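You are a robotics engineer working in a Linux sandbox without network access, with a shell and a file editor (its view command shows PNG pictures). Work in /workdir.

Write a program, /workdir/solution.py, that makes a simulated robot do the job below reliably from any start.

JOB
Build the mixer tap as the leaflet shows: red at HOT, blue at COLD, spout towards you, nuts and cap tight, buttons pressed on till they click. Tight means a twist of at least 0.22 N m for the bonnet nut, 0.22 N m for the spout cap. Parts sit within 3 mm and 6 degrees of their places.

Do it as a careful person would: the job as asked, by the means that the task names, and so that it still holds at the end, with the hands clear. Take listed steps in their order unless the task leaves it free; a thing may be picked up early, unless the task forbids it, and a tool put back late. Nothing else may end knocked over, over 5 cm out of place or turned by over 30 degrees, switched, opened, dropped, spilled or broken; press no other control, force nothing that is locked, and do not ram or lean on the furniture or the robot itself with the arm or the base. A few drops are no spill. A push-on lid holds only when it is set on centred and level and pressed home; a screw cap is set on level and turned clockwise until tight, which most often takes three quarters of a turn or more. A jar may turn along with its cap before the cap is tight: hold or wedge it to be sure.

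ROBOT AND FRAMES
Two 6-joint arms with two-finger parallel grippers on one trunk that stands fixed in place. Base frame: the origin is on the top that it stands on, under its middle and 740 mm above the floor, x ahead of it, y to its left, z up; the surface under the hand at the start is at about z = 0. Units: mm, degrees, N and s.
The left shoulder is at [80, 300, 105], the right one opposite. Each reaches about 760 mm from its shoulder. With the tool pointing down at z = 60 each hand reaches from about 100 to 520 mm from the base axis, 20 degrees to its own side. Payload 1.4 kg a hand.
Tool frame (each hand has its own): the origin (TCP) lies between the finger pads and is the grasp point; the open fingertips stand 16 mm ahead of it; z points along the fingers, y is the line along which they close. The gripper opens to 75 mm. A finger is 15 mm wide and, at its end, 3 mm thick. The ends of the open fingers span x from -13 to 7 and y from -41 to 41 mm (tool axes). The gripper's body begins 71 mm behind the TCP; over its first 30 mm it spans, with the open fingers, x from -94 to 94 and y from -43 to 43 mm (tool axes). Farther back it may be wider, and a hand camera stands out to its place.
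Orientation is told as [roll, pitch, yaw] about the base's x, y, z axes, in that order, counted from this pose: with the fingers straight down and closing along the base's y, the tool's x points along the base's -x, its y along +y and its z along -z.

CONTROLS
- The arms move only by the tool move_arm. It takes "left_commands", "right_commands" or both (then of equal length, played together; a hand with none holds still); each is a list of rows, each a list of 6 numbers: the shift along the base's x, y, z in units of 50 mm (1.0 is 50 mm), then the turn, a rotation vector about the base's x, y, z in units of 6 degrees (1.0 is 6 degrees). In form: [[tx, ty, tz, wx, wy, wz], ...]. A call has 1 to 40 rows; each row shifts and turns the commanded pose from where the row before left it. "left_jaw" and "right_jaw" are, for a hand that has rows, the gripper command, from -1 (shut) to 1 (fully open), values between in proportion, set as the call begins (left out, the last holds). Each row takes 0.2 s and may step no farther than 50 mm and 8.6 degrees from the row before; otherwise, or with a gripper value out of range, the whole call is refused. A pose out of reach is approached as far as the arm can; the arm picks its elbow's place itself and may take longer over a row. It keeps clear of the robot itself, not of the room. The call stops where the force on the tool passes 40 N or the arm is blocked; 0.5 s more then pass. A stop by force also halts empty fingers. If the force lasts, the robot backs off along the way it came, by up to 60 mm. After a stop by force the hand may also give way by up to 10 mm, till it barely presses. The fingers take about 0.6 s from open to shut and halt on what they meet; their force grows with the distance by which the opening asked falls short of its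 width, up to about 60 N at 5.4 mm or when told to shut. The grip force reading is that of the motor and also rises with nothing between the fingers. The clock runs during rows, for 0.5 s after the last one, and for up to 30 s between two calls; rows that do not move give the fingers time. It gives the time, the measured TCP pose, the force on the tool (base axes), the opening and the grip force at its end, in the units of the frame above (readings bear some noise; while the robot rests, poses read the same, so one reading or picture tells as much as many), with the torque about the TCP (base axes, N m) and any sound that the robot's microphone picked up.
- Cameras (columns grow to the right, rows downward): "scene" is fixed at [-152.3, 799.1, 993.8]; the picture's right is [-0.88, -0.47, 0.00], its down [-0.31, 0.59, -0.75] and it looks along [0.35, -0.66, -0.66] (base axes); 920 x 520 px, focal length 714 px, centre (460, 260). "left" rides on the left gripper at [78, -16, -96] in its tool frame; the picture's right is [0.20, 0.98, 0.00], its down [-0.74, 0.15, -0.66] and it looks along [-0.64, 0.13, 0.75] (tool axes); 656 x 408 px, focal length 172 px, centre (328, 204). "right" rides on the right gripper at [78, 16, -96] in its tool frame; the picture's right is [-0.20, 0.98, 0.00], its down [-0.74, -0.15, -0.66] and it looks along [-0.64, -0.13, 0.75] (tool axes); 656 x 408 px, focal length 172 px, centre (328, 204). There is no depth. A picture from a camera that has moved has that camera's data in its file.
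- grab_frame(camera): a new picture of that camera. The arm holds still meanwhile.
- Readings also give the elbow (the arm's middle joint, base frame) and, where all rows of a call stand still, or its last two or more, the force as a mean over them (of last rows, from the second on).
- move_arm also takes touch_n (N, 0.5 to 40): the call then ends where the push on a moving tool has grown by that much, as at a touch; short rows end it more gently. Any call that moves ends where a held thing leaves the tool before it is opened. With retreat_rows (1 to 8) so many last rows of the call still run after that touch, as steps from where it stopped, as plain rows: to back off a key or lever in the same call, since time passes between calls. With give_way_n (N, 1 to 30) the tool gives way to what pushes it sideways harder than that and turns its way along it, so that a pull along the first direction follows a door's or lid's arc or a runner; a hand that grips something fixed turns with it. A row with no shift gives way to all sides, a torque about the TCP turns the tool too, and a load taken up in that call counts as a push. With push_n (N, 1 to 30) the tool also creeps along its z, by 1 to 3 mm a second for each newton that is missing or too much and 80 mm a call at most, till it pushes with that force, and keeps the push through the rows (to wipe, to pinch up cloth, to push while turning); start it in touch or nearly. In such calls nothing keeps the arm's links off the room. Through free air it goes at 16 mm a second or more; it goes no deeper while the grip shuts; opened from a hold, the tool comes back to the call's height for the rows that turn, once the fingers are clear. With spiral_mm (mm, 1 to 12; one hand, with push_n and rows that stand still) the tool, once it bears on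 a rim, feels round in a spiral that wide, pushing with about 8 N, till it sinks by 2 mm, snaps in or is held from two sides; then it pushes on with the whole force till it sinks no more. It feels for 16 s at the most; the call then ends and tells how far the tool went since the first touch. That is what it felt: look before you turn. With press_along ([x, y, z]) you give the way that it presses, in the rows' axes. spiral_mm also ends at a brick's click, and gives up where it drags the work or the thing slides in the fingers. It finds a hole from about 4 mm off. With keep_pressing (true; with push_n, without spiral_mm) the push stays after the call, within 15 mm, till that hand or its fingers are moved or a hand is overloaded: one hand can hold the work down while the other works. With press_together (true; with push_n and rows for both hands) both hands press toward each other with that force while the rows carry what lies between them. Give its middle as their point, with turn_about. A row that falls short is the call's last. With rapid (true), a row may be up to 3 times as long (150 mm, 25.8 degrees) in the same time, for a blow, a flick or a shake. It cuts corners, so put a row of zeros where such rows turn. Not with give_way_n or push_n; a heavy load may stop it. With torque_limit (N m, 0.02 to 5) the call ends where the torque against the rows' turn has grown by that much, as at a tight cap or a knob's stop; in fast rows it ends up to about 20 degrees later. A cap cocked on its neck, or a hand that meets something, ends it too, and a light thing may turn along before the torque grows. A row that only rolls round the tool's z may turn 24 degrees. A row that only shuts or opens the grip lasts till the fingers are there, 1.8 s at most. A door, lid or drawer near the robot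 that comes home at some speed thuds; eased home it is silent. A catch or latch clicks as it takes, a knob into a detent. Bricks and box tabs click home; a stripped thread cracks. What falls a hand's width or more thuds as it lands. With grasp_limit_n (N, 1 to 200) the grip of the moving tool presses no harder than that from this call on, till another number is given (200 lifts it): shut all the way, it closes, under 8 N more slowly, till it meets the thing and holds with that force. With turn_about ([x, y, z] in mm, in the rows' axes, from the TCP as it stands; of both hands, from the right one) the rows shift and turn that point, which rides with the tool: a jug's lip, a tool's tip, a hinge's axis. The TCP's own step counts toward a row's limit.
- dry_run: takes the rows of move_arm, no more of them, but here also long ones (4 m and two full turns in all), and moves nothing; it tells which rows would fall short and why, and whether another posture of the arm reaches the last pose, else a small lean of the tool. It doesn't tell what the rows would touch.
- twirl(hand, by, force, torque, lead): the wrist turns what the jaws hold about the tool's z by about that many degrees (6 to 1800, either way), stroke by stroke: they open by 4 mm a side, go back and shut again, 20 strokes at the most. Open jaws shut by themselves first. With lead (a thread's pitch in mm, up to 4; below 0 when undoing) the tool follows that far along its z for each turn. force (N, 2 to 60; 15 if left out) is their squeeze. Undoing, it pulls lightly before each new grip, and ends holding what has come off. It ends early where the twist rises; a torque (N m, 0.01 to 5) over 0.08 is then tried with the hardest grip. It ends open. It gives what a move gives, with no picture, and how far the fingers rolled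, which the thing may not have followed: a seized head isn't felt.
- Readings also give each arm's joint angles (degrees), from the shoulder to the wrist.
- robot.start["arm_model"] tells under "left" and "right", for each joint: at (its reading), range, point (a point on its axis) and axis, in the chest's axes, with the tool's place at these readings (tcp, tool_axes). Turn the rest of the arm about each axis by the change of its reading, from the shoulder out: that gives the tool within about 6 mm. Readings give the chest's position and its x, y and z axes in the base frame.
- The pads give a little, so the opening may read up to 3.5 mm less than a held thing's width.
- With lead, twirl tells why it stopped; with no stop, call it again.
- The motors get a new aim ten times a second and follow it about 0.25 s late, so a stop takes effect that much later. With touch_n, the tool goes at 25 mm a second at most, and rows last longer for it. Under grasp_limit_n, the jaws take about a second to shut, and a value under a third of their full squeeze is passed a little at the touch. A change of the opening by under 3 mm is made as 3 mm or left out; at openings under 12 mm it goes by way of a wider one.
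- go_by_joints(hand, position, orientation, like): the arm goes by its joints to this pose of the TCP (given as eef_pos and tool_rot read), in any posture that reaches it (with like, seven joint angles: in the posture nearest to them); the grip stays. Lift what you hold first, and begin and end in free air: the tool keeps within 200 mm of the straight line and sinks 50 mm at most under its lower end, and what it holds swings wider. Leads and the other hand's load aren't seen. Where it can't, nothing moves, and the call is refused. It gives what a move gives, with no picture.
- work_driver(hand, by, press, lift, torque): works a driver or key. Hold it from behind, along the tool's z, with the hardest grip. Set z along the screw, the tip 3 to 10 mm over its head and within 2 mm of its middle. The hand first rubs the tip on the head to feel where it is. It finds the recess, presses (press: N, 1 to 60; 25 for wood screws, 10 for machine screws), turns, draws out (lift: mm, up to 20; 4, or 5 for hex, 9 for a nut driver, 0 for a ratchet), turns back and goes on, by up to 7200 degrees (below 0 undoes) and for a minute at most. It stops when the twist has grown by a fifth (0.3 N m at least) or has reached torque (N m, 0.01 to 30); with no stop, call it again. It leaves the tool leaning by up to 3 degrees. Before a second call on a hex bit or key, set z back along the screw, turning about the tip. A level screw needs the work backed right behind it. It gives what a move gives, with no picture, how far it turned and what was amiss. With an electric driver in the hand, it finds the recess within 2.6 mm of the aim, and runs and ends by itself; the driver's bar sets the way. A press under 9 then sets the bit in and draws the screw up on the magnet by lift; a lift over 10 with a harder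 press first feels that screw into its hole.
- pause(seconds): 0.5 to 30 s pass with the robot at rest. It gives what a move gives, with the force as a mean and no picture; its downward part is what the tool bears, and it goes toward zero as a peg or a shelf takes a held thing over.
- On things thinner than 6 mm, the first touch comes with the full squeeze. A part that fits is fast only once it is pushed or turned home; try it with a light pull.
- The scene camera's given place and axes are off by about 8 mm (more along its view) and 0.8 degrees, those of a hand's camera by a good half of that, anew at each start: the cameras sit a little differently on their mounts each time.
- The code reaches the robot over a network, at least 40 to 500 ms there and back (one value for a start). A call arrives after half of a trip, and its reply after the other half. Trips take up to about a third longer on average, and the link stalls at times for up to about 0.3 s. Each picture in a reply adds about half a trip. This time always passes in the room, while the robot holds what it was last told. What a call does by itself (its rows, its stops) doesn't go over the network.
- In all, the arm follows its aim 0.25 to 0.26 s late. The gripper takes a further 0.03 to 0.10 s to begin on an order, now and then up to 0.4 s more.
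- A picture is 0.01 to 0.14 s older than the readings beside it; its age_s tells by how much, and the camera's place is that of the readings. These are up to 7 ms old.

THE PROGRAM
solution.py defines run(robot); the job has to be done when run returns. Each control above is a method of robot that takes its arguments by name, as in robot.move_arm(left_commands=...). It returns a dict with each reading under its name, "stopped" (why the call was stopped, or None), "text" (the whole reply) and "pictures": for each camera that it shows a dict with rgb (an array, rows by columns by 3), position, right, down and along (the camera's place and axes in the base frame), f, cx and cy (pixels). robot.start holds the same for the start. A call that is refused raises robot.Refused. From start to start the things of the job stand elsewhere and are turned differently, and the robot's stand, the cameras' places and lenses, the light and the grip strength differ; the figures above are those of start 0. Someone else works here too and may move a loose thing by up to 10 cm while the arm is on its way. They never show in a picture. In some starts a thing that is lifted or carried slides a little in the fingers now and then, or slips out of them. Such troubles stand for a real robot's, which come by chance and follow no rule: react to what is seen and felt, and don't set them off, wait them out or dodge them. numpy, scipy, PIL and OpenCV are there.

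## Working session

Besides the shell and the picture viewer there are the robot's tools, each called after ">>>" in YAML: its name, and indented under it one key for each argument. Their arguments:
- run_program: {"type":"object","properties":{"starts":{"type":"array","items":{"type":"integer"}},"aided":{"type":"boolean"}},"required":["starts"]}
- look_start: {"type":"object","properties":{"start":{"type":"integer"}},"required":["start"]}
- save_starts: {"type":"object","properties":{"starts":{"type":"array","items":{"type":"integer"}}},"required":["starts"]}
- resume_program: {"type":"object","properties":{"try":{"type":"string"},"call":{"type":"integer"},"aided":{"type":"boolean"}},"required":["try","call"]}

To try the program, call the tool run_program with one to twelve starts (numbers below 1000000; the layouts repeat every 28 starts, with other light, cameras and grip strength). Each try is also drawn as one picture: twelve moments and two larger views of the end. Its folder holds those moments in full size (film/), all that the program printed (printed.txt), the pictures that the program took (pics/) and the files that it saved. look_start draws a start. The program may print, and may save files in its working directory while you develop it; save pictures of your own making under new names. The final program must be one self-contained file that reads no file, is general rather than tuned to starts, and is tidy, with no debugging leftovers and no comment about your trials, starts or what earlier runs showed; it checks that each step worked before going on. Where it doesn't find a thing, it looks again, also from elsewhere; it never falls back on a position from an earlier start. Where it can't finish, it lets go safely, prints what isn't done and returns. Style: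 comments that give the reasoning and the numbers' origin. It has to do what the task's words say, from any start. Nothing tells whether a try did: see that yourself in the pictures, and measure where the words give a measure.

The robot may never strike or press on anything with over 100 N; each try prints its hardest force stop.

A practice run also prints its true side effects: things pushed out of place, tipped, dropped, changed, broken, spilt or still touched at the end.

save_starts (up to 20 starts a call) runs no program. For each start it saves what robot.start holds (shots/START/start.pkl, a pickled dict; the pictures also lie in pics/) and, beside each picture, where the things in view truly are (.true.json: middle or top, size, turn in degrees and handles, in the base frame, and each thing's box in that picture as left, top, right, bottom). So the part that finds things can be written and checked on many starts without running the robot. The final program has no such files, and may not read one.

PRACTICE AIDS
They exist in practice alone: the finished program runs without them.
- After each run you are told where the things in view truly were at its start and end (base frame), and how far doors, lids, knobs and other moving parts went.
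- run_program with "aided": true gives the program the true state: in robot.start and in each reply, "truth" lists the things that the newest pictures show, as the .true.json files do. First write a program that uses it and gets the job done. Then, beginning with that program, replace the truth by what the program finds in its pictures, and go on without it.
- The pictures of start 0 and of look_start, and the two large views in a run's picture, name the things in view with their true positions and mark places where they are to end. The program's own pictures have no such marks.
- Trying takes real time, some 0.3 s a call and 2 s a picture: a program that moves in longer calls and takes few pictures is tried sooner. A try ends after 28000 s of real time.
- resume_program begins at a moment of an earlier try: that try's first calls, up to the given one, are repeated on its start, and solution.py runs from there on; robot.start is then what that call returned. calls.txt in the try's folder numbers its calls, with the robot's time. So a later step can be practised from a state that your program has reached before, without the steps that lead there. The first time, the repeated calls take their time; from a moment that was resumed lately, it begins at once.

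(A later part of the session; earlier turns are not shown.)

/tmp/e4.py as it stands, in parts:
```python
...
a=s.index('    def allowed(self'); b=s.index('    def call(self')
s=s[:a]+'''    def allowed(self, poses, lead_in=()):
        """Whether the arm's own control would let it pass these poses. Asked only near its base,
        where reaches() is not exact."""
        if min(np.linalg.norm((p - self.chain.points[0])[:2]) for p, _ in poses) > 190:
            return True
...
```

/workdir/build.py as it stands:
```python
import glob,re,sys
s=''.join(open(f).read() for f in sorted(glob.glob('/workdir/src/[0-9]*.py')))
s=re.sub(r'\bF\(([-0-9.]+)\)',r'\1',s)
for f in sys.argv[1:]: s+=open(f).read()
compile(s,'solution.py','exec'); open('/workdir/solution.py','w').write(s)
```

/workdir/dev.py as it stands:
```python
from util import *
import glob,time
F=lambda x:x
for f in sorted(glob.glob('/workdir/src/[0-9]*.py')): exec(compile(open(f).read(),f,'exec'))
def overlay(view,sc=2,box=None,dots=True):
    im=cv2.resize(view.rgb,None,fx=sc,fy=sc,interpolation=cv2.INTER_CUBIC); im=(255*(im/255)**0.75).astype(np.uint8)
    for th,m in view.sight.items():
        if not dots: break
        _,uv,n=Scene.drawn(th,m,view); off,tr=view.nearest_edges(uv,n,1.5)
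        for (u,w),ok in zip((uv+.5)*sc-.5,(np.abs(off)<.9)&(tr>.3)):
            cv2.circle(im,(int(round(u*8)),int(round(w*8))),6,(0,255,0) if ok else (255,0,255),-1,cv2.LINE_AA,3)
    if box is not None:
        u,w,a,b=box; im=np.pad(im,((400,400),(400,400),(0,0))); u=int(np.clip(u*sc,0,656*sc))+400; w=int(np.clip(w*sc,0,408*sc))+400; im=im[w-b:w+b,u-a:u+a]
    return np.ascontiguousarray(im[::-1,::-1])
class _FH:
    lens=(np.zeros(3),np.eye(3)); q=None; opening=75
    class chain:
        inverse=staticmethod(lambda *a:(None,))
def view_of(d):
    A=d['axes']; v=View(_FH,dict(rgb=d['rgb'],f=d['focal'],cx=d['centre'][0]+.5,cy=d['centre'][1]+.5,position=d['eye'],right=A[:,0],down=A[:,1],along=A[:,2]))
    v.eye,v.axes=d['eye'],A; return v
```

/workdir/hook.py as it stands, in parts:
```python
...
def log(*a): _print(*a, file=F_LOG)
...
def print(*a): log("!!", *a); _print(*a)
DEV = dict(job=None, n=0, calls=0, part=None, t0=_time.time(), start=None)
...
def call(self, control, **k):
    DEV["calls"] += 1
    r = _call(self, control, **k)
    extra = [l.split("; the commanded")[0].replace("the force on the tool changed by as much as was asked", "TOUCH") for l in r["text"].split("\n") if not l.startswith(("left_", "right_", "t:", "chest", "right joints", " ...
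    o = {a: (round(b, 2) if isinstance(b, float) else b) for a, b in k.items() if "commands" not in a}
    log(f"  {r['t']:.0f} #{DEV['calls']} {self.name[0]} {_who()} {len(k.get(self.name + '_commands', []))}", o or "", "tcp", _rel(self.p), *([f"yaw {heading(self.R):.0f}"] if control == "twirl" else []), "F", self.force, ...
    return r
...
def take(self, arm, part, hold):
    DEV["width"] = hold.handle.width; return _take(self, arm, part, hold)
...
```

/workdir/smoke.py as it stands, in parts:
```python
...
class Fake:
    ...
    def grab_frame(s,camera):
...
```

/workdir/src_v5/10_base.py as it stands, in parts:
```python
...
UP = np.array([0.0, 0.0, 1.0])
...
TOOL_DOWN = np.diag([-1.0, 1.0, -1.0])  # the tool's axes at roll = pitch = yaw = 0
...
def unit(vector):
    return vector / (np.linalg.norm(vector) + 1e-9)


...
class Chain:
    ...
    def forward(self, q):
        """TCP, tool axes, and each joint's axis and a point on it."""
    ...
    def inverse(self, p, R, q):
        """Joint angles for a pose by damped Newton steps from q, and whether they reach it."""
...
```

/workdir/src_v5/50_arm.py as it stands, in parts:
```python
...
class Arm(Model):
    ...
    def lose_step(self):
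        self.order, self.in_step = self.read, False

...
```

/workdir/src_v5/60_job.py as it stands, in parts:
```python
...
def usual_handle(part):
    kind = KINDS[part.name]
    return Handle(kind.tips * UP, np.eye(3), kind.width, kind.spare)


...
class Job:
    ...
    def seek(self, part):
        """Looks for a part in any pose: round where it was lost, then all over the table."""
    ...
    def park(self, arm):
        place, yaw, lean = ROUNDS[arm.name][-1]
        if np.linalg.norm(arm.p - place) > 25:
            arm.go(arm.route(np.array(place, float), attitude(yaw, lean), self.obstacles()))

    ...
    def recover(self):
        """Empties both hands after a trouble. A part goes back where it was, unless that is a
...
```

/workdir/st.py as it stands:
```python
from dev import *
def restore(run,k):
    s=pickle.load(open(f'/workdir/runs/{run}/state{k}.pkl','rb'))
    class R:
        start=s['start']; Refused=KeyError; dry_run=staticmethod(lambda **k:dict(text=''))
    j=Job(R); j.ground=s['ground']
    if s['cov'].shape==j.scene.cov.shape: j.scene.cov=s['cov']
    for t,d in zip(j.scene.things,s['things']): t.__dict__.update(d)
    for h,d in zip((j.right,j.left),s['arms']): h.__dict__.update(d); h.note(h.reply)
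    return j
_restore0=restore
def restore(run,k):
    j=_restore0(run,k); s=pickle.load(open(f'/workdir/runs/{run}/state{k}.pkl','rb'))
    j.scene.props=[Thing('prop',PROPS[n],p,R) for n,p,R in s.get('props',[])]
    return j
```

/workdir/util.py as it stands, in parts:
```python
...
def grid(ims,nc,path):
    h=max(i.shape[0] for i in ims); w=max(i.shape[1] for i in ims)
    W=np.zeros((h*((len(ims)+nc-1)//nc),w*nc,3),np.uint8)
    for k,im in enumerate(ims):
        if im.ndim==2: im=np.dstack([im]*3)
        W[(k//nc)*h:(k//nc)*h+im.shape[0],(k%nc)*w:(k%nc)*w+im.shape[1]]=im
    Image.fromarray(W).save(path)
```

```bash
cd /workdir && for r in 112 116 118 125 138; do echo "=== $r"; grep -E "^==|!!|SEEK|FALLEN" runs/019_start$r/log.txt | cut -c1-150 | head -70; done
```

```text
=== 112
== base plate 0.0 step 0 call 34 real 67s
== deck cover 0.0 step 1 call 62 real 121s
== valve seat 100.0 step 2 call 89 real 162s
!! Trouble: the valve seat slipped out of the fingers.
  SEEK 1 valve seat [ 226.5 -108.8   49.9] 130 [41, 42, 43]
  FALLEN 3 0.78 [ 213.9 -108.3   -0.4] axis [-0.11, -0.01, 0.99] hd -10 13s
== valve seat -100.0 step 3 call 122 real 231s
!! Trouble: the bonnet nut is not where it was.
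  SEEK 2 bonnet nut [ 414.7 -145.8    0.2] 130 [51, 52, 53]
  FALLEN 3 0.77 [ 415.  -145.9    0.2] axis [-0.02, 0.0, 1.0] hd -1 11s
== hot cartridge 100.0 step 4 call 148 real 298s
== cold cartridge -100.0 step 5 call 192 real 370s
== bonnet nut 100.0 step 6 call 238 real 463s
== bonnet nut -100.0 step 7 call 325 real 750s
== bell cover 100.0 step 8 call 397 real 1124s
== bell cover -100.0 step 9 call 426 real 1192s
== tap knob 100.0 step 10 call 454 real 1236s
!! Trouble: the tap knob slipped out of the fingers.
  SEEK 3 tap knob [308.7  90.2  44.6] 130 [162, 163]
  FALLEN 2 0.75 [325.7 154.6  27.4] axis [-0.05, -0.22, -0.97] hd -29 3s
  SEEK 4 tap knob [226.4   0.7  20.9] 130 [169, 170, 171]
  FALLEN 3 0.66 [224.   -1.5  22.8] axis [1.0, 0.07, 0.01] hd 17 5s
  SEEK 5 tap knob [224.   -1.5  22.8] 50 [169, 170, 171, 172, 173, 174]
  FALLEN 6 0.67 [247.9  -0.3  22.8] axis [-1.0, -0.06, 0.0] hd 8 4s
  SEEK 6 tap knob [238.6  -3.7   0. ] 130 [180, 181, 182]
  FALLEN 3 0.73 [238.6  -3.4   0.7] axis [-0.01, -0.01, 1.0] hd 20 6s
== tap knob -100.0 step 11 call 544 real 1431s
== hot button 100.0 step 12 call 593 real 1509s
!! Trouble: the hot button is not where it was.
  SEEK 7 hot button [ 179.8 -202.4   -0.2] 130 [206, 207, 208]
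  FALLEN 3 0.69 [ 166.5 -128.5   -0.4] axis [-0.03, -0.07, 1.0] hd 0 6s
  SEEK 8 hot button [ 166.5 -128.5   -0.4] 50 [206, 207, 208, 209, 210, 211]
  FALLEN 6 0.83 [ 165.8 -129.3    9.2] axis [0.15, 0.05, -0.99] hd -20 3s
!! Trouble: the hot button slipped out of the fingers.
  SEEK 9 hot button [ 168.9 -126.4   59.5] 130 [215, 216, 217]
  FALLEN 3 0.72 [ 164.1 -123.9    9.3] axis [0.15, -0.09, -0.98] hd 164 5s
!! Trouble: the hot button is not where it was.
  SEEK 10 hot button [234.   -1.7   9.8] 130 [223, 224, 225]
  FALLEN 3 0.71 [214.   -0.8  12. ] axis [0.12, 0.12, -0.99] hd -91 7s
  SEEK 11 hot button [237.4  -2.    9.1] 130 [231, 232, 233]
  FALLEN 3 0.72 [255.6  -2.9  14. ] axis [-0.07, 0.4, -0.91] hd -25 6s
  SEEK 12 hot button [237.7   2.6   9.8] 130 [239, 240, 241]
  FALLEN 3 0.73 [252.9   1.6  12.9] axis [0.14, 0.21, -0.97] hd -69 5s
  SEEK 13 hot button [236.4   1.    9.1] 130 [247, 248, 249]
  FALLEN 3 0.71 [253.    1.4  12.6] axis [0.12, 0.16, -0.98] hd -72 6s
  SEEK 14 hot button [237.5   5.7   9.9] 130 [255, 256, 257]
  FALLEN 3 0.71 [254.6   5.3  12.8] axis [0.18, 0.15, -0.97] hd -98 5s
!! Trouble: the hand finds no way to mount the hot button.
  SEEK 15 hot button [236.6  -0.1   9.5] 130 [263, 264, 265]
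  FALLEN 3 0.72 [254.7  -0.7  13.6] axis [-0.02, 0.37, -0.93] hd 48 5s
  SEEK 16 hot button [237.7  -1.6   9.2] 130 [271, 272, 273]
  FALLEN 3 0.74 [253.3  -5.2  13.7] axis [-0.03, 0.39, -0.92] hd 51 5s
!! Trouble: the fingers did not close on the hot button.
  SEEK 17 hot button [253.5  -4.6  13. ] 130 [276, 277, 278]
  FALLEN 3 0.71 [258.3  14.3  12.4] axis [0.17, 0.15, -0.97] hd -73 5s
  SEEK 18 hot button [236.2  -2.6   9.6] 130 [284, 285, 286]
  FALLEN 3 0.71 [253.4  -3.2  12.4] axis [0.14, 0.19, -0.97] hd -92 5s
  SEEK 19 hot button [237.6  -1.    9. ] 130 [292, 293, 294]
  FALLEN 3 0.72 [250.9  -2.9  12.5] axis [0.15, 0.18, -0.97] hd -80 6s
  SEEK 20 hot button [235.7  -1.8   9.1] 130 [300, 301, 302]
  FALLEN 3 0.74 [252.9  -3.5  14. ] axis [-0.02, 0.37, -0.93] hd 49 6s
  SEEK 21 hot button [237.9  -1.8   9.8] 130 [308, 309, 310]
  FALLEN 3 0.72 [253.   -3.6  12.6] axis [0.13, 0.16, -0.98] hd -69 6s
!! Trouble: the hand finds no way to mount the hot button.
  SEEK 22 hot button [239.8   4.5   9.4] 130 [316, 317, 318]
  FALLEN 3 0.73 [256.    1.9  13.8] axis [-0.05, 0.38, -0.92] hd 7 6s
!! Trouble: the fingers did not close on the hot button.
  SEEK 23 hot button [256.1   2.   13.7] 130 [321, 322, 323]
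  FALLEN 3 0.7 [246.3  14.1  12.2] axis [0.16, 0.14, -0.98] hd -116 6s
  SEEK 24 hot button [236.8  -4.    9.4] 130 [329, 330, 331]
=== 116
== base plate 0.0 step 0 call 34 real 71s
  SEEK 1 tap knob [ 300. -100.    0.] 130 [17, 18, 19]
  FALLEN 3 0.3 [208.   13.9  27.9] axis [-0.12, 0.56, -0.82] hd -17 8s
  SEEK 2 tap knob [ 300. -100.    0.] 700 [17, 18, 19, 20, 21, 22, 23, 24, 25, 26, 27, 28, 29, 30, 31, 32, 33, 34, 35]
  FALLEN 19 0.56 [572.4 151.1   3.5] axis [0.04, 0.06, 1.0] hd 4 19s
  SEEK 3 tap knob [572.4 151.1   3.5] 50 [17, 18, 19, 20, 21, 22, 23, 24, 25, 26, 27, 28, 29, 30, 31, 32, 33, 34, 35, 36, 37, 38]
  FALLEN 22 0.41 [577.4 153.6  -1.9] axis [-0.07, -0.03, 1.0] hd 4 11s
== deck cover 0.0 step 1 call 112 real 259s
== valve seat 100.0 step 2 call 134 real 296s
== valve seat -100.0 step 3 call 152 real 321s
!! Trouble: the valve seat does not go down its post.
== hot cartridge 100.0 step 4 call 232 real 481s
== cold cartridge -100.0 step 5 call 275 real 558s
!! Trouble: the diverter is not where it was.
  SEEK 4 diverter [280.9 211.2   6.1] 130 [105, 106, 107]
  FALLEN 3 0.62 [283.5 211.   28.2] axis [-0.0, -0.08, -1.0] hd 15 4s
!! Leaving out a viewpoint: the left hand cannot reach [264. 218. 148.].
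!! Leaving out a viewpoint: the left hand cannot reach [264. 218. 148.].
!! Leaving out a viewpoint: the left hand cannot reach [264. 218. 148.].
!! Leaving out a viewpoint: the left hand cannot reach [264. 218. 148.].
!! Leaving out a viewpoint: the left hand cannot reach [264. 218. 148.].
!! Leaving out a viewpoint: the left hand cannot reach [264. 218. 148.].
!! Leaving out a viewpoint: the left hand cannot reach [264. 218. 148.].
!! Leaving out a viewpoint: the left hand cannot reach [264. 218. 148.].
!! Leaving out a viewpoint: the left hand cannot reach [264. 218. 148.].
!! Leaving out a viewpoint: the left hand cannot reach [264. 218. 148.].
!! Leaving out a viewpoint: the left hand cannot reach [264. 218. 148.].
!! Leaving out a viewpoint: the left hand cannot reach [264. 218. 148.].
!! Leaving out a viewpoint: the left hand cannot reach [264. 218. 148.].
!! Leaving out a viewpoint: the left hand cannot reach [264. 218. 148.].
!! Leaving out a viewpoint: the left hand cannot reach [264. 218. 148.].
!! Leaving out a viewpoint: the left hand cannot reach [264. 218. 148.].
!! Leaving out a viewpoint: the left hand cannot reach [264. 218. 148.].
!! Leaving out a viewpoint: the left hand cannot reach [264. 218. 148.].
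!! Leaving out a viewpoint: the left hand cannot reach [264. 218. 148.].
!! Leaving out a viewpoint: the left hand cannot reach [264. 218. 148.].
!! Leaving out a viewpoint: the left hand cannot reach [264. 218. 148.].
!! Leaving out a viewpoint: the left hand cannot reach [264. 218. 148.].
!! Leaving out a viewpoint: the left hand cannot reach [264. 218. 148.].
!! Leaving out a viewpoint: the left hand cannot reach [264. 218. 148.].
!! Leaving out a viewpoint: the left hand cannot reach [264. 218. 148.].
!! Leaving out a viewpoint: the left hand cannot reach [264. 218. 148.].
!! Leaving out a viewpoint: the left hand cannot reach [264. 218. 148.].
!! Leaving out a viewpoint: the left hand cannot reach [264. 218. 148.].
!! Leaving out a viewpoint: the left hand cannot reach [264. 218. 148.].
!! Leaving out a viewpoint: the left hand cannot reach [264. 218. 148.].
!! Leaving out a viewpoint: the left hand cannot reach [264. 218. 148.].
!! Leaving out a viewpoint: the left hand cannot reach [264. 218. 148.].
!! Leaving out a viewpoint: the left hand cannot reach [264. 218. 148.].
!! Leaving out a viewpoint: the left hand cannot reach [264. 218. 148.].
!! Leaving out a viewpoint: the left hand cannot reach [264. 218. 148.].
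!! Leaving out a viewpoint: the left hand cannot reach [264. 218. 148.].
!! Leaving out a viewpoint: the left hand cannot reach [264. 218. 148.].
!! Leaving out a viewpoint: the left hand cannot reach [264. 218. 148.].
!! Leaving out a viewpoint: the left hand cannot reach [264. 218. 148.].
!! Leaving out a viewpoint: the left hand cannot reach [264. 218. 148.].
!! Leaving out a viewpoint: the left hand cannot reach [264. 218. 148.].
!! Leaving out a viewpoint: the left hand cannot reach [264. 218. 148.].
!! Leaving out a viewpoint: the left hand cannot reach [264. 218. 148.].
!! Leaving out a viewpoint: the left hand cannot reach [264. 218. 148.].
!! Leaving out a viewpoint: the left hand cannot reach [264. 218. 148.].
!! Leaving out a viewpoint: the left hand cannot reach [264. 218. 148.].
!! Leaving out a viewpoint: the left hand cannot reach [264. 218. 148.].
!! Leaving out a viewpoint: the left hand cannot reach [264. 218. 148.].
!! Leaving out a viewpoint: the left hand cannot reach [264. 218. 148.].
!! Leaving out a viewpoint: the left hand cannot reach [264. 218. 148.].
!! Leaving out a viewpoint: the left hand cannot reach [264. 218. 148.].
!! Leaving out a viewpoint: the left hand cannot reach [264. 218. 148.].
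!! Leaving out a viewpoint: the left hand cannot reach [264. 218. 148.].
!! Leaving out a viewpoint: the left hand cannot reach [264. 218. 148.].
=== 118
== base plate 0.0 step 0 call 34 real 55s
  SEEK 1 tap knob [ 300. -100.    0.] 130 [17, 18, 19]
  FALLEN 3 0.22 [167.3  22.5  14.1] axis [0.66, -0.55, 0.51] hd -2 20s
  SEEK 2 tap knob [ 300. -100.    0.] 700 [17, 18, 19, 20, 21, 22, 23, 24, 25, 26, 27, 28, 29, 30, 31, 32, 33, 34, 35]
  FALLEN 19 0.68 [597.8 105.7  24.7] axis [-0.06, 0.02, -1.0] hd 13 15s
  SEEK 3 tap knob [597.8 105.7  24.7] 50 [17, 18, 19, 20, 21, 22, 23, 24, 25, 26, 27, 28, 29, 30, 31, 32, 33, 34, 35, 36, 37, 38]
  FALLEN 22 0.69 [598.7 105.3  24.3] axis [-0.05, 0.04, -1.0] hd 83 16s
== deck cover 0.0 step 1 call 114 real 255s
== valve seat 100.0 step 2 call 146 real 310s
== valve seat -100.0 step 3 call 169 real 344s
== hot cartridge 100.0 step 4 call 189 real 374s
== cold cartridge -100.0 step 5 call 267 real 583s
== bonnet nut 100.0 step 6 call 309 real 664s
== bonnet nut -100.0 step 7 call 400 real 1006s
== bell cover 100.0 step 8 call 483 real 1273s
== bell cover -100.0 step 9 call 517 real 1319s
== tap knob 100.0 step 10 call 541 real 1355s
  SEEK 4 tap knob [255.5  -0.8  21.2] 130 [189, 190, 191]
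  FALLEN 3 0.59 [232.5  -2.7  22.7] axis [1.0, 0.1, 0.02] hd -22 4s
  SEEK 5 tap knob [232.5  -2.7  22.7] 50 [189, 190, 191, 192, 193, 194]
  FALLEN 6 0.66 [256.1  -0.4  22.7] axis [-0.99, -0.1, -0.01] hd 35 5s
  SEEK 6 tap knob [243.8  -1.9   0. ] 130 [200, 201, 202]
  FALLEN 3 0.69 [243.5  -1.7   1.7] axis [-0.0, -0.02, 1.0] hd -4 5s
  SEEK 7 tap knob [243.5  -1.7   1.7] 50 [200, 201, 202, 203, 204, 205]
  FALLEN 6 0.7 [243.6  -1.9   1.4] axis [-0.01, -0.01, 1.0] hd 28 5s
== tap knob -100.0 step 11 call 625 real 1527s
== hot button 100.0 step 12 call 674 real 1599s
== cold button -100.0 step 13 call 701 real 1644s
== diverter 0.0 step 14 call 739 real 1686s
== bearing ring 0.0 step 15 call 788 real 1747s
== spout 0.0 step 16 call 823 real 1793s
== bearing ring 0.0 step 17 call 849 real 1833s
!! Trouble: the bearing ring is not where it was.
  SEEK 8 bearing ring [ 224.2 -349.3    0.2] 130 [277, 278, 279]
  FALLEN 3 0.76 [ 242.8 -260.9    8.4] axis [0.09, -0.04, -0.99] hd 130 6s
== spout cap 0.0 step 18 call 918 real 1938s
!! The tap is built.
=== 125
== base plate 0.0 step 0 call 34 real 50s
  SEEK 1 tap knob [ 300. -100.    0.] 130 [17, 18, 19]
  FALLEN 3 0.32 [222.2  13.4  25.6] axis [0.11, 0.33, -0.94] hd 8 20s
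  SEEK 2 tap knob [222.2  13.4  25.6] 50 [17, 18, 19, 20, 21, 22]
  FALLEN 6 0.33 [259.2 -10.5  17.9] axis [0.1, 0.97, 0.22] hd 3 22s
  SEEK 3 tap knob [ 300. -100.    0.] 700 [17, 18, 19, 20, 21, 22, 23, 24, 25, 26, 27, 28, 29, 30, 31, 32, 33, 34, 35, 36, 37, 38]
  FALLEN 22 0.68 [513.7 220.9   1. ] axis [-0.0, 0.03, 1.0] hd -7 27s
  SEEK 4 tap knob [513.7 220.9   1. ] 50 [17, 18, 19, 20, 21, 22, 23, 24, 25, 26, 27, 28, 29, 30, 31, 32, 33, 34, 35, 36, 37, 38, 39, 40, 41]
  FALLEN 25 0.64 [513.4 221.    1.5] axis [0.01, 0.02, 1.0] hd 11 9s
== deck cover 0.0 step 1 call 125 real 298s
== valve seat 100.0 step 2 call 151 real 341s
== valve seat -100.0 step 3 call 174 real 372s
== hot cartridge 100.0 step 4 call 190 real 397s
== cold cartridge -100.0 step 5 call 249 real 548s
== bonnet nut 100.0 step 6 call 288 real 617s
== bonnet nut -100.0 step 7 call 375 real 982s
== bell cover 100.0 step 8 call 465 real 1275s
== bell cover -100.0 step 9 call 498 real 1320s
== tap knob 100.0 step 10 call 521 real 1355s
== tap knob -100.0 step 11 call 562 real 1428s
== hot button 100.0 step 12 call 606 real 1498s
== cold button -100.0 step 13 call 641 real 1557s
== diverter 0.0 step 14 call 674 real 1601s
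== bearing ring 0.0 step 15 call 715 real 1657s
== spout 0.0 step 16 call 744 real 1687s
== bearing ring 0.0 step 17 call 769 real 1728s
== spout cap 0.0 step 18 call 800 real 1765s
!! The tap is built.
=== 138
== base plate 0.0 step 0 call 34 real 68s
  SEEK 1 tap knob [ 300. -100.    0.] 130 [17, 18, 19]
  FALLEN 3 0.26 [450.6  17.6  13.2] axis [-0.71, -0.35, 0.61] hd 1 15s
  SEEK 2 tap knob [ 300. -100.    0.] 700 [17, 18, 19, 20, 21, 22, 23, 24, 25, 26, 27, 28, 29, 30, 31, 32, 33, 34, 35]
  FALLEN 19 0.41 [626.4 129.   11.2] axis [-0.37, 0.13, 0.92] hd 13 27s
  SEEK 3 tap knob [626.4 129.   11.2] 50 [17, 18, 19, 20, 21, 22, 23, 24, 25, 26, 27, 28, 29, 30, 31, 32, 33, 34, 35, 36, 37, 38]
  FALLEN 22 0.38 [620.9 127.7  12.5] axis [-0.28, 0.17, 0.95] hd -5 8s
!! Trouble: the cold cartridge is not where it was.
  SEEK 4 cold cartridge [323.8 191.    5.9] 130 [40, 41, 42]
  FALLEN 3 0.71 [325.9 191.2   5.1] axis [-0.03, -0.02, 1.0] hd -10 7s
!! Trouble: the cold cartridge is not where it was.
  SEEK 5 cold cartridge [326.1 191.3   5.2] 130 [44, 45, 46]
  FALLEN 3 0.68 [326.4 191.2   5.2] axis [-0.01, -0.02, 1.0] hd 20 8s
  SEEK 6 cold cartridge [326.4 191.2   5.2] 50 [44, 45, 46, 47, 48, 49]
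  FALLEN 6 0.73 [326.7 191.4   6. ] axis [-0.02, -0.01, 1.0] hd -10 9s
!! Trouble: the cold cartridge is not where it was.
  SEEK 7 cold cartridge [327.  191.1   5.4] 130 [51, 52, 53]
  FALLEN 3 0.67 [327.2 191.5   5.3] axis [-0.01, -0.02, 1.0] hd 20 8s
  SEEK 8 cold cartridge [327.2 191.5   5.3] 50 [51, 52, 53, 54, 55, 56]
  FALLEN 6 0.71 [327.4 191.6   5.7] axis [-0.01, -0.02, 1.0] hd 4 10s
!! Trouble: the cold cartridge is not where it was.
  SEEK 9 cold cartridge [327.8 191.5   5.3] 130 [58, 59, 60]
  FALLEN 3 0.7 [328.  191.6   5.2] axis [-0.01, -0.02, 1.0] hd -30 5s
  SEEK 10 cold cartridge [328.  191.6   5.2] 50 [58, 59, 60, 61, 62, 63]
  FALLEN 6 0.7 [327.9 191.9   5.8] axis [-0.01, -0.02, 1.0] hd 24 6s
!! Trouble: the cold cartridge is not where it was.
  SEEK 11 cold cartridge [328.3 191.6   5.2] 130 [65, 66, 67]
  FALLEN 3 0.67 [328.3 191.8   4.9] axis [-0.01, -0.02, 1.0] hd 20 5s
  SEEK 12 cold cartridge [328.3 191.8   4.9] 50 [65, 66, 67, 68, 69, 70]
  FALLEN 6 0.7 [328.4 192.    5.7] axis [-0.01, -0.01, 1.0] hd -20 6s
!! Trouble: the cold cartridge is not where it was.
  SEEK 13 cold cartridge [328.7 191.7   5. ] 130 [72, 73, 74]
  FALLEN 3 0.68 [328.6 191.4   5.3] axis [-0.01, -0.01, 1.0] hd -10 5s
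  SEEK 14 cold cartridge [328.6 191.4   5.3] 50 [72, 73, 74, 75, 76, 77]
  FALLEN 6 0.72 [328.6 191.9   5.7] axis [-0.01, -0.01, 1.0] hd 4 6s
!! Trouble: the cold cartridge is not where it was.
  SEEK 15 cold cartridge [329.  191.5   5.2] 130 [79, 80, 81]
  FALLEN 3 0.68 [328.9 191.9   5.3] axis [-0.01, -0.02, 1.0] hd 16 5s
  SEEK 16 cold cartridge [328.9 191.9   5.3] 50 [79, 80, 81, 82, 83, 84]
  FALLEN 6 0.72 [329.1 191.9   5.6] axis [-0.01, -0.01, 1.0] hd -14 7s
!! Trouble: the cold cartridge is not where it was.
  SEEK 17 cold cartridge [329.5 191.6   5.4] 130 [86, 87, 88]
  FALLEN 3 0.69 [329.1 191.9   5.2] axis [-0.01, -0.01, 1.0] hd 0 5s
  SEEK 18 cold cartridge [329.1 191.9   5.2] 50 [86, 87, 88, 89, 90, 91]
  FALLEN 6 0.72 [329.2 192.2   5.8] axis [-0.01, -0.01, 1.0] hd 8 5s
== deck cover 0.0 step 1 call 271 real 732s
== valve seat 100.0 step 2 call 302 real 775s
!! Trouble: the hot button is not where it was.
  SEEK 19 hot button [ 239.6 -160.6   -0.3] 130 [115, 116, 117]
  FALLEN 3 0.72 [ 222.6 -216.     9.4] axis [0.1, 0.13, -0.99] hd -32 5s
== valve seat -100.0 step 3 call 331 real 854s
== hot cartridge 100.0 step 4 call 347 real 944s
== cold cartridge -100.0 step 5 call 395 real 1021s
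== bonnet nut 100.0 step 6 call 451 real 1137s
== bonnet nut -100.0 step 7 call 537 real 1414s
== bell cover 100.0 step 8 call 639 real 1646s
== bell cover -100.0 step 9 call 662 real 1683s
== tap knob 100.0 step 10 call 688 real 1722s
== tap knob -100.0 step 11 call 728 real 1790s
  SEEK 20 tap knob [ 300. -100.    0.] 130 [252, 253, 254]
  FALLEN 3 0.55 [ 347.6 -148.1   26.6] axis [0.94, -0.02, 0.33] hd -6 6s
  SEEK 21 tap knob [ 347.6 -148.1   26.6] 50 [252, 253, 254, 255, 256, 257]
  FALLEN 6 0.22 [ 324.6 -104.9  119.3] axis [-0.73, -0.48, -0.49] hd 0 6s
  SEEK 22 tap knob [ 300. -100.    0.] 700 [252, 253, 254, 255, 256, 257, 258, 259, 260, 261, 262, 263, 264, 265, 266, 267, 268, 269, 270, 271, 272, 2
  FALLEN 22 0.45 [621.  127.3  15.5] axis [-0.77, 0.11, 0.63] hd -12 12s
  SEEK 23 tap knob [621.  127.3  15.5] 50 [252, 253, 254, 255, 256, 257, 258, 259, 260, 261, 262, 263, 264, 265, 266, 267, 268, 269, 270, 271, 272, 27
  FALLEN 25 0.58 [617.8 124.2  30.9] axis [-0.05, 0.03, -1.0] hd 139 6s
!! Trouble: neither hand can take the tap knob.
  SEEK 24 tap knob [617.9 125.6  30. ] 130 [277, 278, 279]
  FALLEN 3 0.59 [617.2 124.6  32. ] axis [-0.08, 0.05, -1.0] hd 135 5s
```

```bash
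cd /workdir && cat > /tmp/exp.py <<'EOF'
def show(j, name):
    part = [p for p in j.parts if p.name == name and p.loose][0]
    DEV["part"] = part
    for arm in (j.right, j.left):
        plan = j.plan(arm, part, usual_handle(part), part.p, part.R, 15, 15)
        if plan: break
    else: return log("no plan", name)
    other = j.left if arm is j.right else j.right
    j.take(arm, part, plan.take)
    p0, R0, hold = arm.taken_from
    j.park(arm)
    back = {}
    for h in (arm, other):
        back[h] = h.reply[h.name + "_eef_pos"], h.reply[h.name + "_tool_rot"], h.reply[h.name + "_joint angles"]
    def pose(h, gapy, roll):
        z = np.array([0.25, h.side, 0]); z = unit(z); x = -UP
        R = np.array([x, np.cross(z, x), z]).T
        R = np.array([UP, np.cross(z, UP), z]).T
        return dict(position=[380, -h.side * gapy, 230 if h is arm else 215], orientation=Rotation.from_matrix(R @ TOOL_DOWN.T).as_euler("xyz", degrees=True).tolist())
    for h, g in ((arm, 20), (other, 32)):
        h.call("go_by_joints", hand=h.name, **pose(h, g, 0))
    r = other.robot.grab_frame(camera=other.name)
    cv2.imwrite(f"under_{name.replace(' ', '_')}.png", r["pictures"][other.name]["rgb"][..., ::-1])
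    for h in (other, arm):
        h.call("go_by_joints", hand=h.name, position=back[h][0], orientation=back[h][1], like=back[h][2]); h.lose_step()
    j.recover()
for name in ("hot button", "spout cap", "bell cover", "tap knob", "diverter", "valve seat", "bonnet nut"):
    try: show(j, name)
    except Trouble as t: log("TROUBLE", t); j.recover()
EOF
python3 - <<'EOF'
import json
code=open('/tmp/exp.py').read()
json.dump(dict(run='019_start119',k=2,to=2,before="globals()['j']=j\nexec(%r,globals())"%code),open('/workdir/resume.json','w'))
EOF
grep -E "^== " runs/019_start119/log.txt | head -4; python3 build.py hook.py
```

```text
== base plate 0.0 step 0 call 34 real 55s
== deck cover 0.0 step 1 call 65 real 105s
== valve seat 100.0 step 2 call 94 real 160s
== valve seat -100.0 step 3 call 132 real 227s
```

>>> resume_program:
  try: "019_start119"
  call: 94

```text
start 119: the program ran to its end; ended at 326 s after 143 calls; force stops 0; side effects: none; picture: runs/020_start119/film.png
truly, at the start (base frame, mm): base plate middle [343.0, 113.0, 17.0], turned 0.0 degrees; deck cover middle [349.0, 25.0, 8.0], turned 2.0 degrees; valve seat middle [171.0, -114.0, 5.0], turned -74.0 degrees; hot cartridge middle [213.0, 233.0, 39.0], turned -119.0 degrees; bell cover middle [456.0, -241.0, 17.0], turned -87.0 degrees; tap knob middle [401.0, 204.0, 12.0], turned -107.0 degrees; bearing ring middle [201.0, -262.0, 4.0], turned -90.0 degrees; valve seat middle [230.0, -82.0, 5.0], turned -101.0 degrees; cold cartridge middle [300.0, 185.0, 39.0], turned -119.0 degrees; bell cover middle [417.0, -328.0, 17.0], turned -94.0 degrees; tap knob middle [484.0, 189.0, 12.0], turned -87.0 degrees; bearing ring middle [240.0, -376.0, 4.0], turned -76.0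 degrees; diverter middle [257.0, 209.0, 21.0], turned -119.0 degrees; spout middle [381.0, -422.0, 40.0], turned -101.0 degrees; bonnet nut middle [430.0, -67.0, 7.0], turned -85.0 degrees; hot button middle [190.0, -167.0, 6.0], turned -91.0 degrees
truly, at the end (base frame, mm): base plate middle [323.0, -190.0, 33.0], turned 90.0 degrees; deck cover middle [322.0, -190.0, 43.0], turned 90.0 degrees; valve seat middle [172.0, -115.0, 5.0], turned -75.0 degrees; hot cartridge middle [213.0, 233.0, 39.0], turned -119.0 degrees; bell cover middle [456.0, -241.0, 17.0], turned -87.0 degrees; tap knob middle [330.0, 248.0, 12.0], turned -115.0 degrees; bearing ring middle [201.0, -262.0, 4.0], turned -90.0 degrees; valve seat middle [230.0, -82.0, 5.0], turned -101.0 degrees; cold cartridge middle [301.0, 185.0, 39.0], turned -119.0 degrees; bell cover middle [417.0, -328.0, 17.0], turned -94.0 degrees; tap knob middle [484.0, 189.0, 12.0], turned -87.0 degrees; bearing ring middle [240.0, -376.0, 4.0], turned -76.0 degrees; diverter middle [244.0, 0.0, 15.0], turned -149.0 degrees; spout middle [381.0, -422.0, 40.0], turned -101.0 degrees; bonnet nut middle [430.0, -67.0, 7.0], turned -85.0 degrees; hot button middle [189.0, -167.0, 6.0], turned -92.0 degrees
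<string>:28: UserWarning: Gimbal lock detected. Setting third angle to zero since it is not possible to uniquely determine all angles.
```

```bash
cd /workdir && ls runs/020_start119/*.png; grep -E "!!|TROUBLE|no plan|Error" runs/020_start119/log.txt | cut -c1-200; python3 - <<'EOF'
from util import *
import glob
ims=[]
for f in sorted(glob.glob('/workdir/runs/020_start119/under_*.png')):
    im=cv2.imread(f)[...,::-1]; im=(255*(cv2.resize(im[120:260,260:400],None,fx=2.8,fy=2.8,interpolation=cv2.INTER_CUBIC)/255)**.7).astype(np.uint8); im=np.ascontiguousarray(im); cv2.putText(im,f.split('under_')[1],(2,14),0,.5,(255,255,0)); ims.append(im)
grid(ims,4,'v/a.png')
EOF
```

```text
runs/020_start119/film.png
runs/020_start119/ground.png
TROUBLE go_by_joints was refused (it found no way there; nothing moved)
TROUBLE go_by_joints was refused (it found no way there; nothing moved)
TROUBLE go_by_joints was refused (it found no way there; nothing moved)
TROUBLE the tap knob is not where it was
TROUBLE go_by_joints was refused (it found no way there; nothing moved)
TROUBLE go_by_joints was refused (it found no way there; nothing moved)
TROUBLE go_by_joints was refused (it found no way there; nothing moved)Traceback (most recent call last):
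  File "<stdin>", line 6, in <module>
  File "/workdir/util.py", line 22, in grid
    h=max(i.shape[0] for i in ims); w=max(i.shape[1] for i in ims)
ValueError: max() iterable argument is empty
```

```bash
cd /workdir && python3 - <<'EOF'
from st import *
np.set_printoptions(suppress=True,precision=1,linewidth=220)
j=restore('019_start119',2)
for h in (j.right,j.left):
    print(h.chain.limits.T)
    for q in ([35,20,85,15,45,0],[35,20,85,15,135,0],[35,30,75,25,45,0],[35,30,75,25,135,0]):
        q=np.array(q,float)
        if h is j.left: q[0]*=-1
        p,R,*_=h.chain.forward(q); print(h.name,q,p,R[:,2].round(2),R[:,0].round(2))
EOF
```

```text
[[-148.  -88.    2.  -88.    2. -118.]
 [ 173.  118.  175.   88.  178.  118.]]
right [35. 20. 85. 15. 45.  0.] [407.3  86.8 213.7] [ 0.1  0.9 -0.3] [-0.4 -0.3 -0.9]
right [ 35.  20.  85.  15. 135.   0.] [ 542.2 -105.9  213.7] [ 0.9 -0.2 -0.3] [-0.4 -0.3 -0.9]
right [35. 30. 75. 25. 45.  0.] [420.6  96.1 171.3] [ 0.   0.9 -0.5] [-0.5 -0.4 -0.8]
right [ 35.  30.  75.  25. 135.   0.] [555.5 -96.5 171.3] [ 0.8 -0.3 -0.5] [-0.5 -0.4 -0.8]
[[-148.  -88.    2.  -88.    2. -118.]
 [ 173.  118.  175.   88.  178.  118.]]
left [-35.  20.  85.  15.  45.   0.] [542.1 494.1 213.7] [ 0.9 -0.2 -0.3] [-0.4 -0.3 -0.9]
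left [-35.  20.  85.  15. 135.   0.] [407.3 686.7 213.7] [ 0.1  0.9 -0.3] [-0.4 -0.3 -0.9]
left [-35.  30.  75.  25.  45.   0.] [555.5 503.4 171.3] [ 0.8 -0.3 -0.5] [-0.5 -0.4 -0.8]
left [-35.  30.  75.  25. 135.   0.] [420.6 696.1 171.3] [ 0.   0.9 -0.5] [-0.5 -0.4 -0.8]
```

```bash
cd /workdir && python3 - <<'EOF'
import json
code=open('/tmp/exp.py').read()
code=code.replace("        R = np.array([UP, np.cross(z, UP), z]).T\n","").replace("z = np.array([0.25, h.side, 0]); z = unit(z); x = -UP","z = unit(np.array([0.15, h.side, -0.15])); x = unit(-UP + z * z[2])").replace("230 if h is arm else 215","230 if h is arm else 205").replace('"tap knob", "diverter", "valve seat", "bonnet nut")','"tap knob", "diverter")')
open('/tmp/exp.py','w').write(code)
json.dump(dict(run='019_start119',k=2,to=2,before="globals()['j']=j\nexec(%r,globals())"%code.replace('"tap knob", "diverter")','"diverter", "tap knob", "tap knob")').replace("except Trouble as t: log(\"TROUBLE\", t); j.recover()","except Trouble as t:\n        log('TROUBLE', t); j.recover(); [j.seek(p) for p in j.parts if p.p is None]")),open('/workdir/resume.json','w'))
from st import *
j=restore('019_start119',2)
for h in (j.right,j.left):
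    z = unit(np.array([0.15, h.side, -0.15])); x = unit(-UP + z * z[2]); R = np.array([x, np.cross(z, x), z]).T
    print(h.chain.inverse(np.array([380,-h.side*20,220.]),R,np.array([25,20,85,10,45 if h.side>0 else 45,0.])))
EOF
```

```text
(array([ 22.6,  -3.2, 120.8, -11.6,  32.2, -13.6]), True)
(array([ 22.6,  -3.2, 120.7, -11.5,  32.2, -13.6]), True)
```

>>> resume_program:
  try: "019_start119"
  call: 94

```text
start 119: the program ran to its end; ended at 356 s after 166 calls; force stops 0; side effects: none; picture: runs/021_start119/film.png
truly, at the start (base frame, mm): base plate middle [343.0, 113.0, 17.0], turned 0.0 degrees; deck cover middle [349.0, 25.0, 8.0], turned 2.0 degrees; valve seat middle [171.0, -114.0, 5.0], turned -74.0 degrees; hot cartridge middle [213.0, 233.0, 39.0], turned -119.0 degrees; bell cover middle [456.0, -241.0, 17.0], turned -87.0 degrees; tap knob middle [401.0, 204.0, 12.0], turned -107.0 degrees; bearing ring middle [201.0, -262.0, 4.0], turned -90.0 degrees; valve seat middle [230.0, -82.0, 5.0], turned -101.0 degrees; cold cartridge middle [300.0, 185.0, 39.0], turned -119.0 degrees; bell cover middle [417.0, -328.0, 17.0], turned -94.0 degrees; tap knob middle [484.0, 189.0, 12.0], turned -87.0 degrees; bearing ring middle [240.0, -376.0, 4.0], turned -76.0 degrees; diverter middle [257.0, 209.0, 21.0], turned -119.0 degrees; spout middle [381.0, -422.0, 40.0], turned -101.0 degrees; bonnet nut middle [430.0, -67.0, 7.0], turned -85.0 degrees; hot button middle [190.0, -167.0, 6.0], turned -91.0 degrees
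truly, at the end (base frame, mm): base plate middle [323.0, -190.0, 33.0], turned 90.0 degrees; deck cover middle [322.0, -190.0, 43.0], turned 90.0 degrees; valve seat middle [171.0, -114.0, 5.0], turned -74.0 degrees; hot cartridge middle [213.0, 233.0, 39.0], turned -119.0 degrees; bell cover middle [456.0, -241.0, 17.0], turned -87.0 degrees; tap knob middle [402.0, 207.0, 12.0], turned -111.0 degrees; bearing ring middle [201.0, -262.0, 4.0], turned -90.0 degrees; valve seat middle [230.0, -82.0, 5.0], turned -101.0 degrees; cold cartridge middle [301.0, 185.0, 39.0], turned -119.0 degrees; bell cover middle [413.0, -328.0, 17.0], turned -93.0 degrees; tap knob middle [484.0, 189.0, 12.0], turned -87.0 degrees; bearing ring middle [240.0, -376.0, 4.0], turned -76.0 degrees; diverter middle [243.0, -1.0, 15.0], turned -149.0 degrees; spout middle [381.0, -422.0, 40.0], turned -101.0 degrees; bonnet nut middle [430.0, -67.0, 7.0], turned -85.0 degrees; hot button middle [188.0, -168.0, 6.0], turned -92.0 degrees
```

```bash
cd /workdir && ls runs/021_start119/*.png; grep -E "!!|TROUBLE|no plan|Error" runs/021_start119/log.txt | cut -c1-200; python3 - <<'EOF'
from util import *
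import glob
ims=[]
for f in sorted(glob.glob('/workdir/runs/021_start119/under_*.png')):
    im=cv2.imread(f)[...,::-1]; im=(255*(cv2.resize(im[100:260,240:420],None,fx=2.2,fy=2.2,interpolation=cv2.INTER_CUBIC)/255)**.7).astype(np.uint8); im=np.ascontiguousarray(im); cv2.putText(im,f.split('under_')[1],(2,14),0,.5,(255,255,0)); ims.append(im)
grid(ims,4,'v/a.png')
EOF
```

```text
runs/021_start119/film.png
runs/021_start119/ground.png
runs/021_start119/under_bell_cover.png
runs/021_start119/under_diverter.png
runs/021_start119/under_hot_button.png
runs/021_start119/under_spout_cap.png
runs/021_start119/under_tap_knob.png
```

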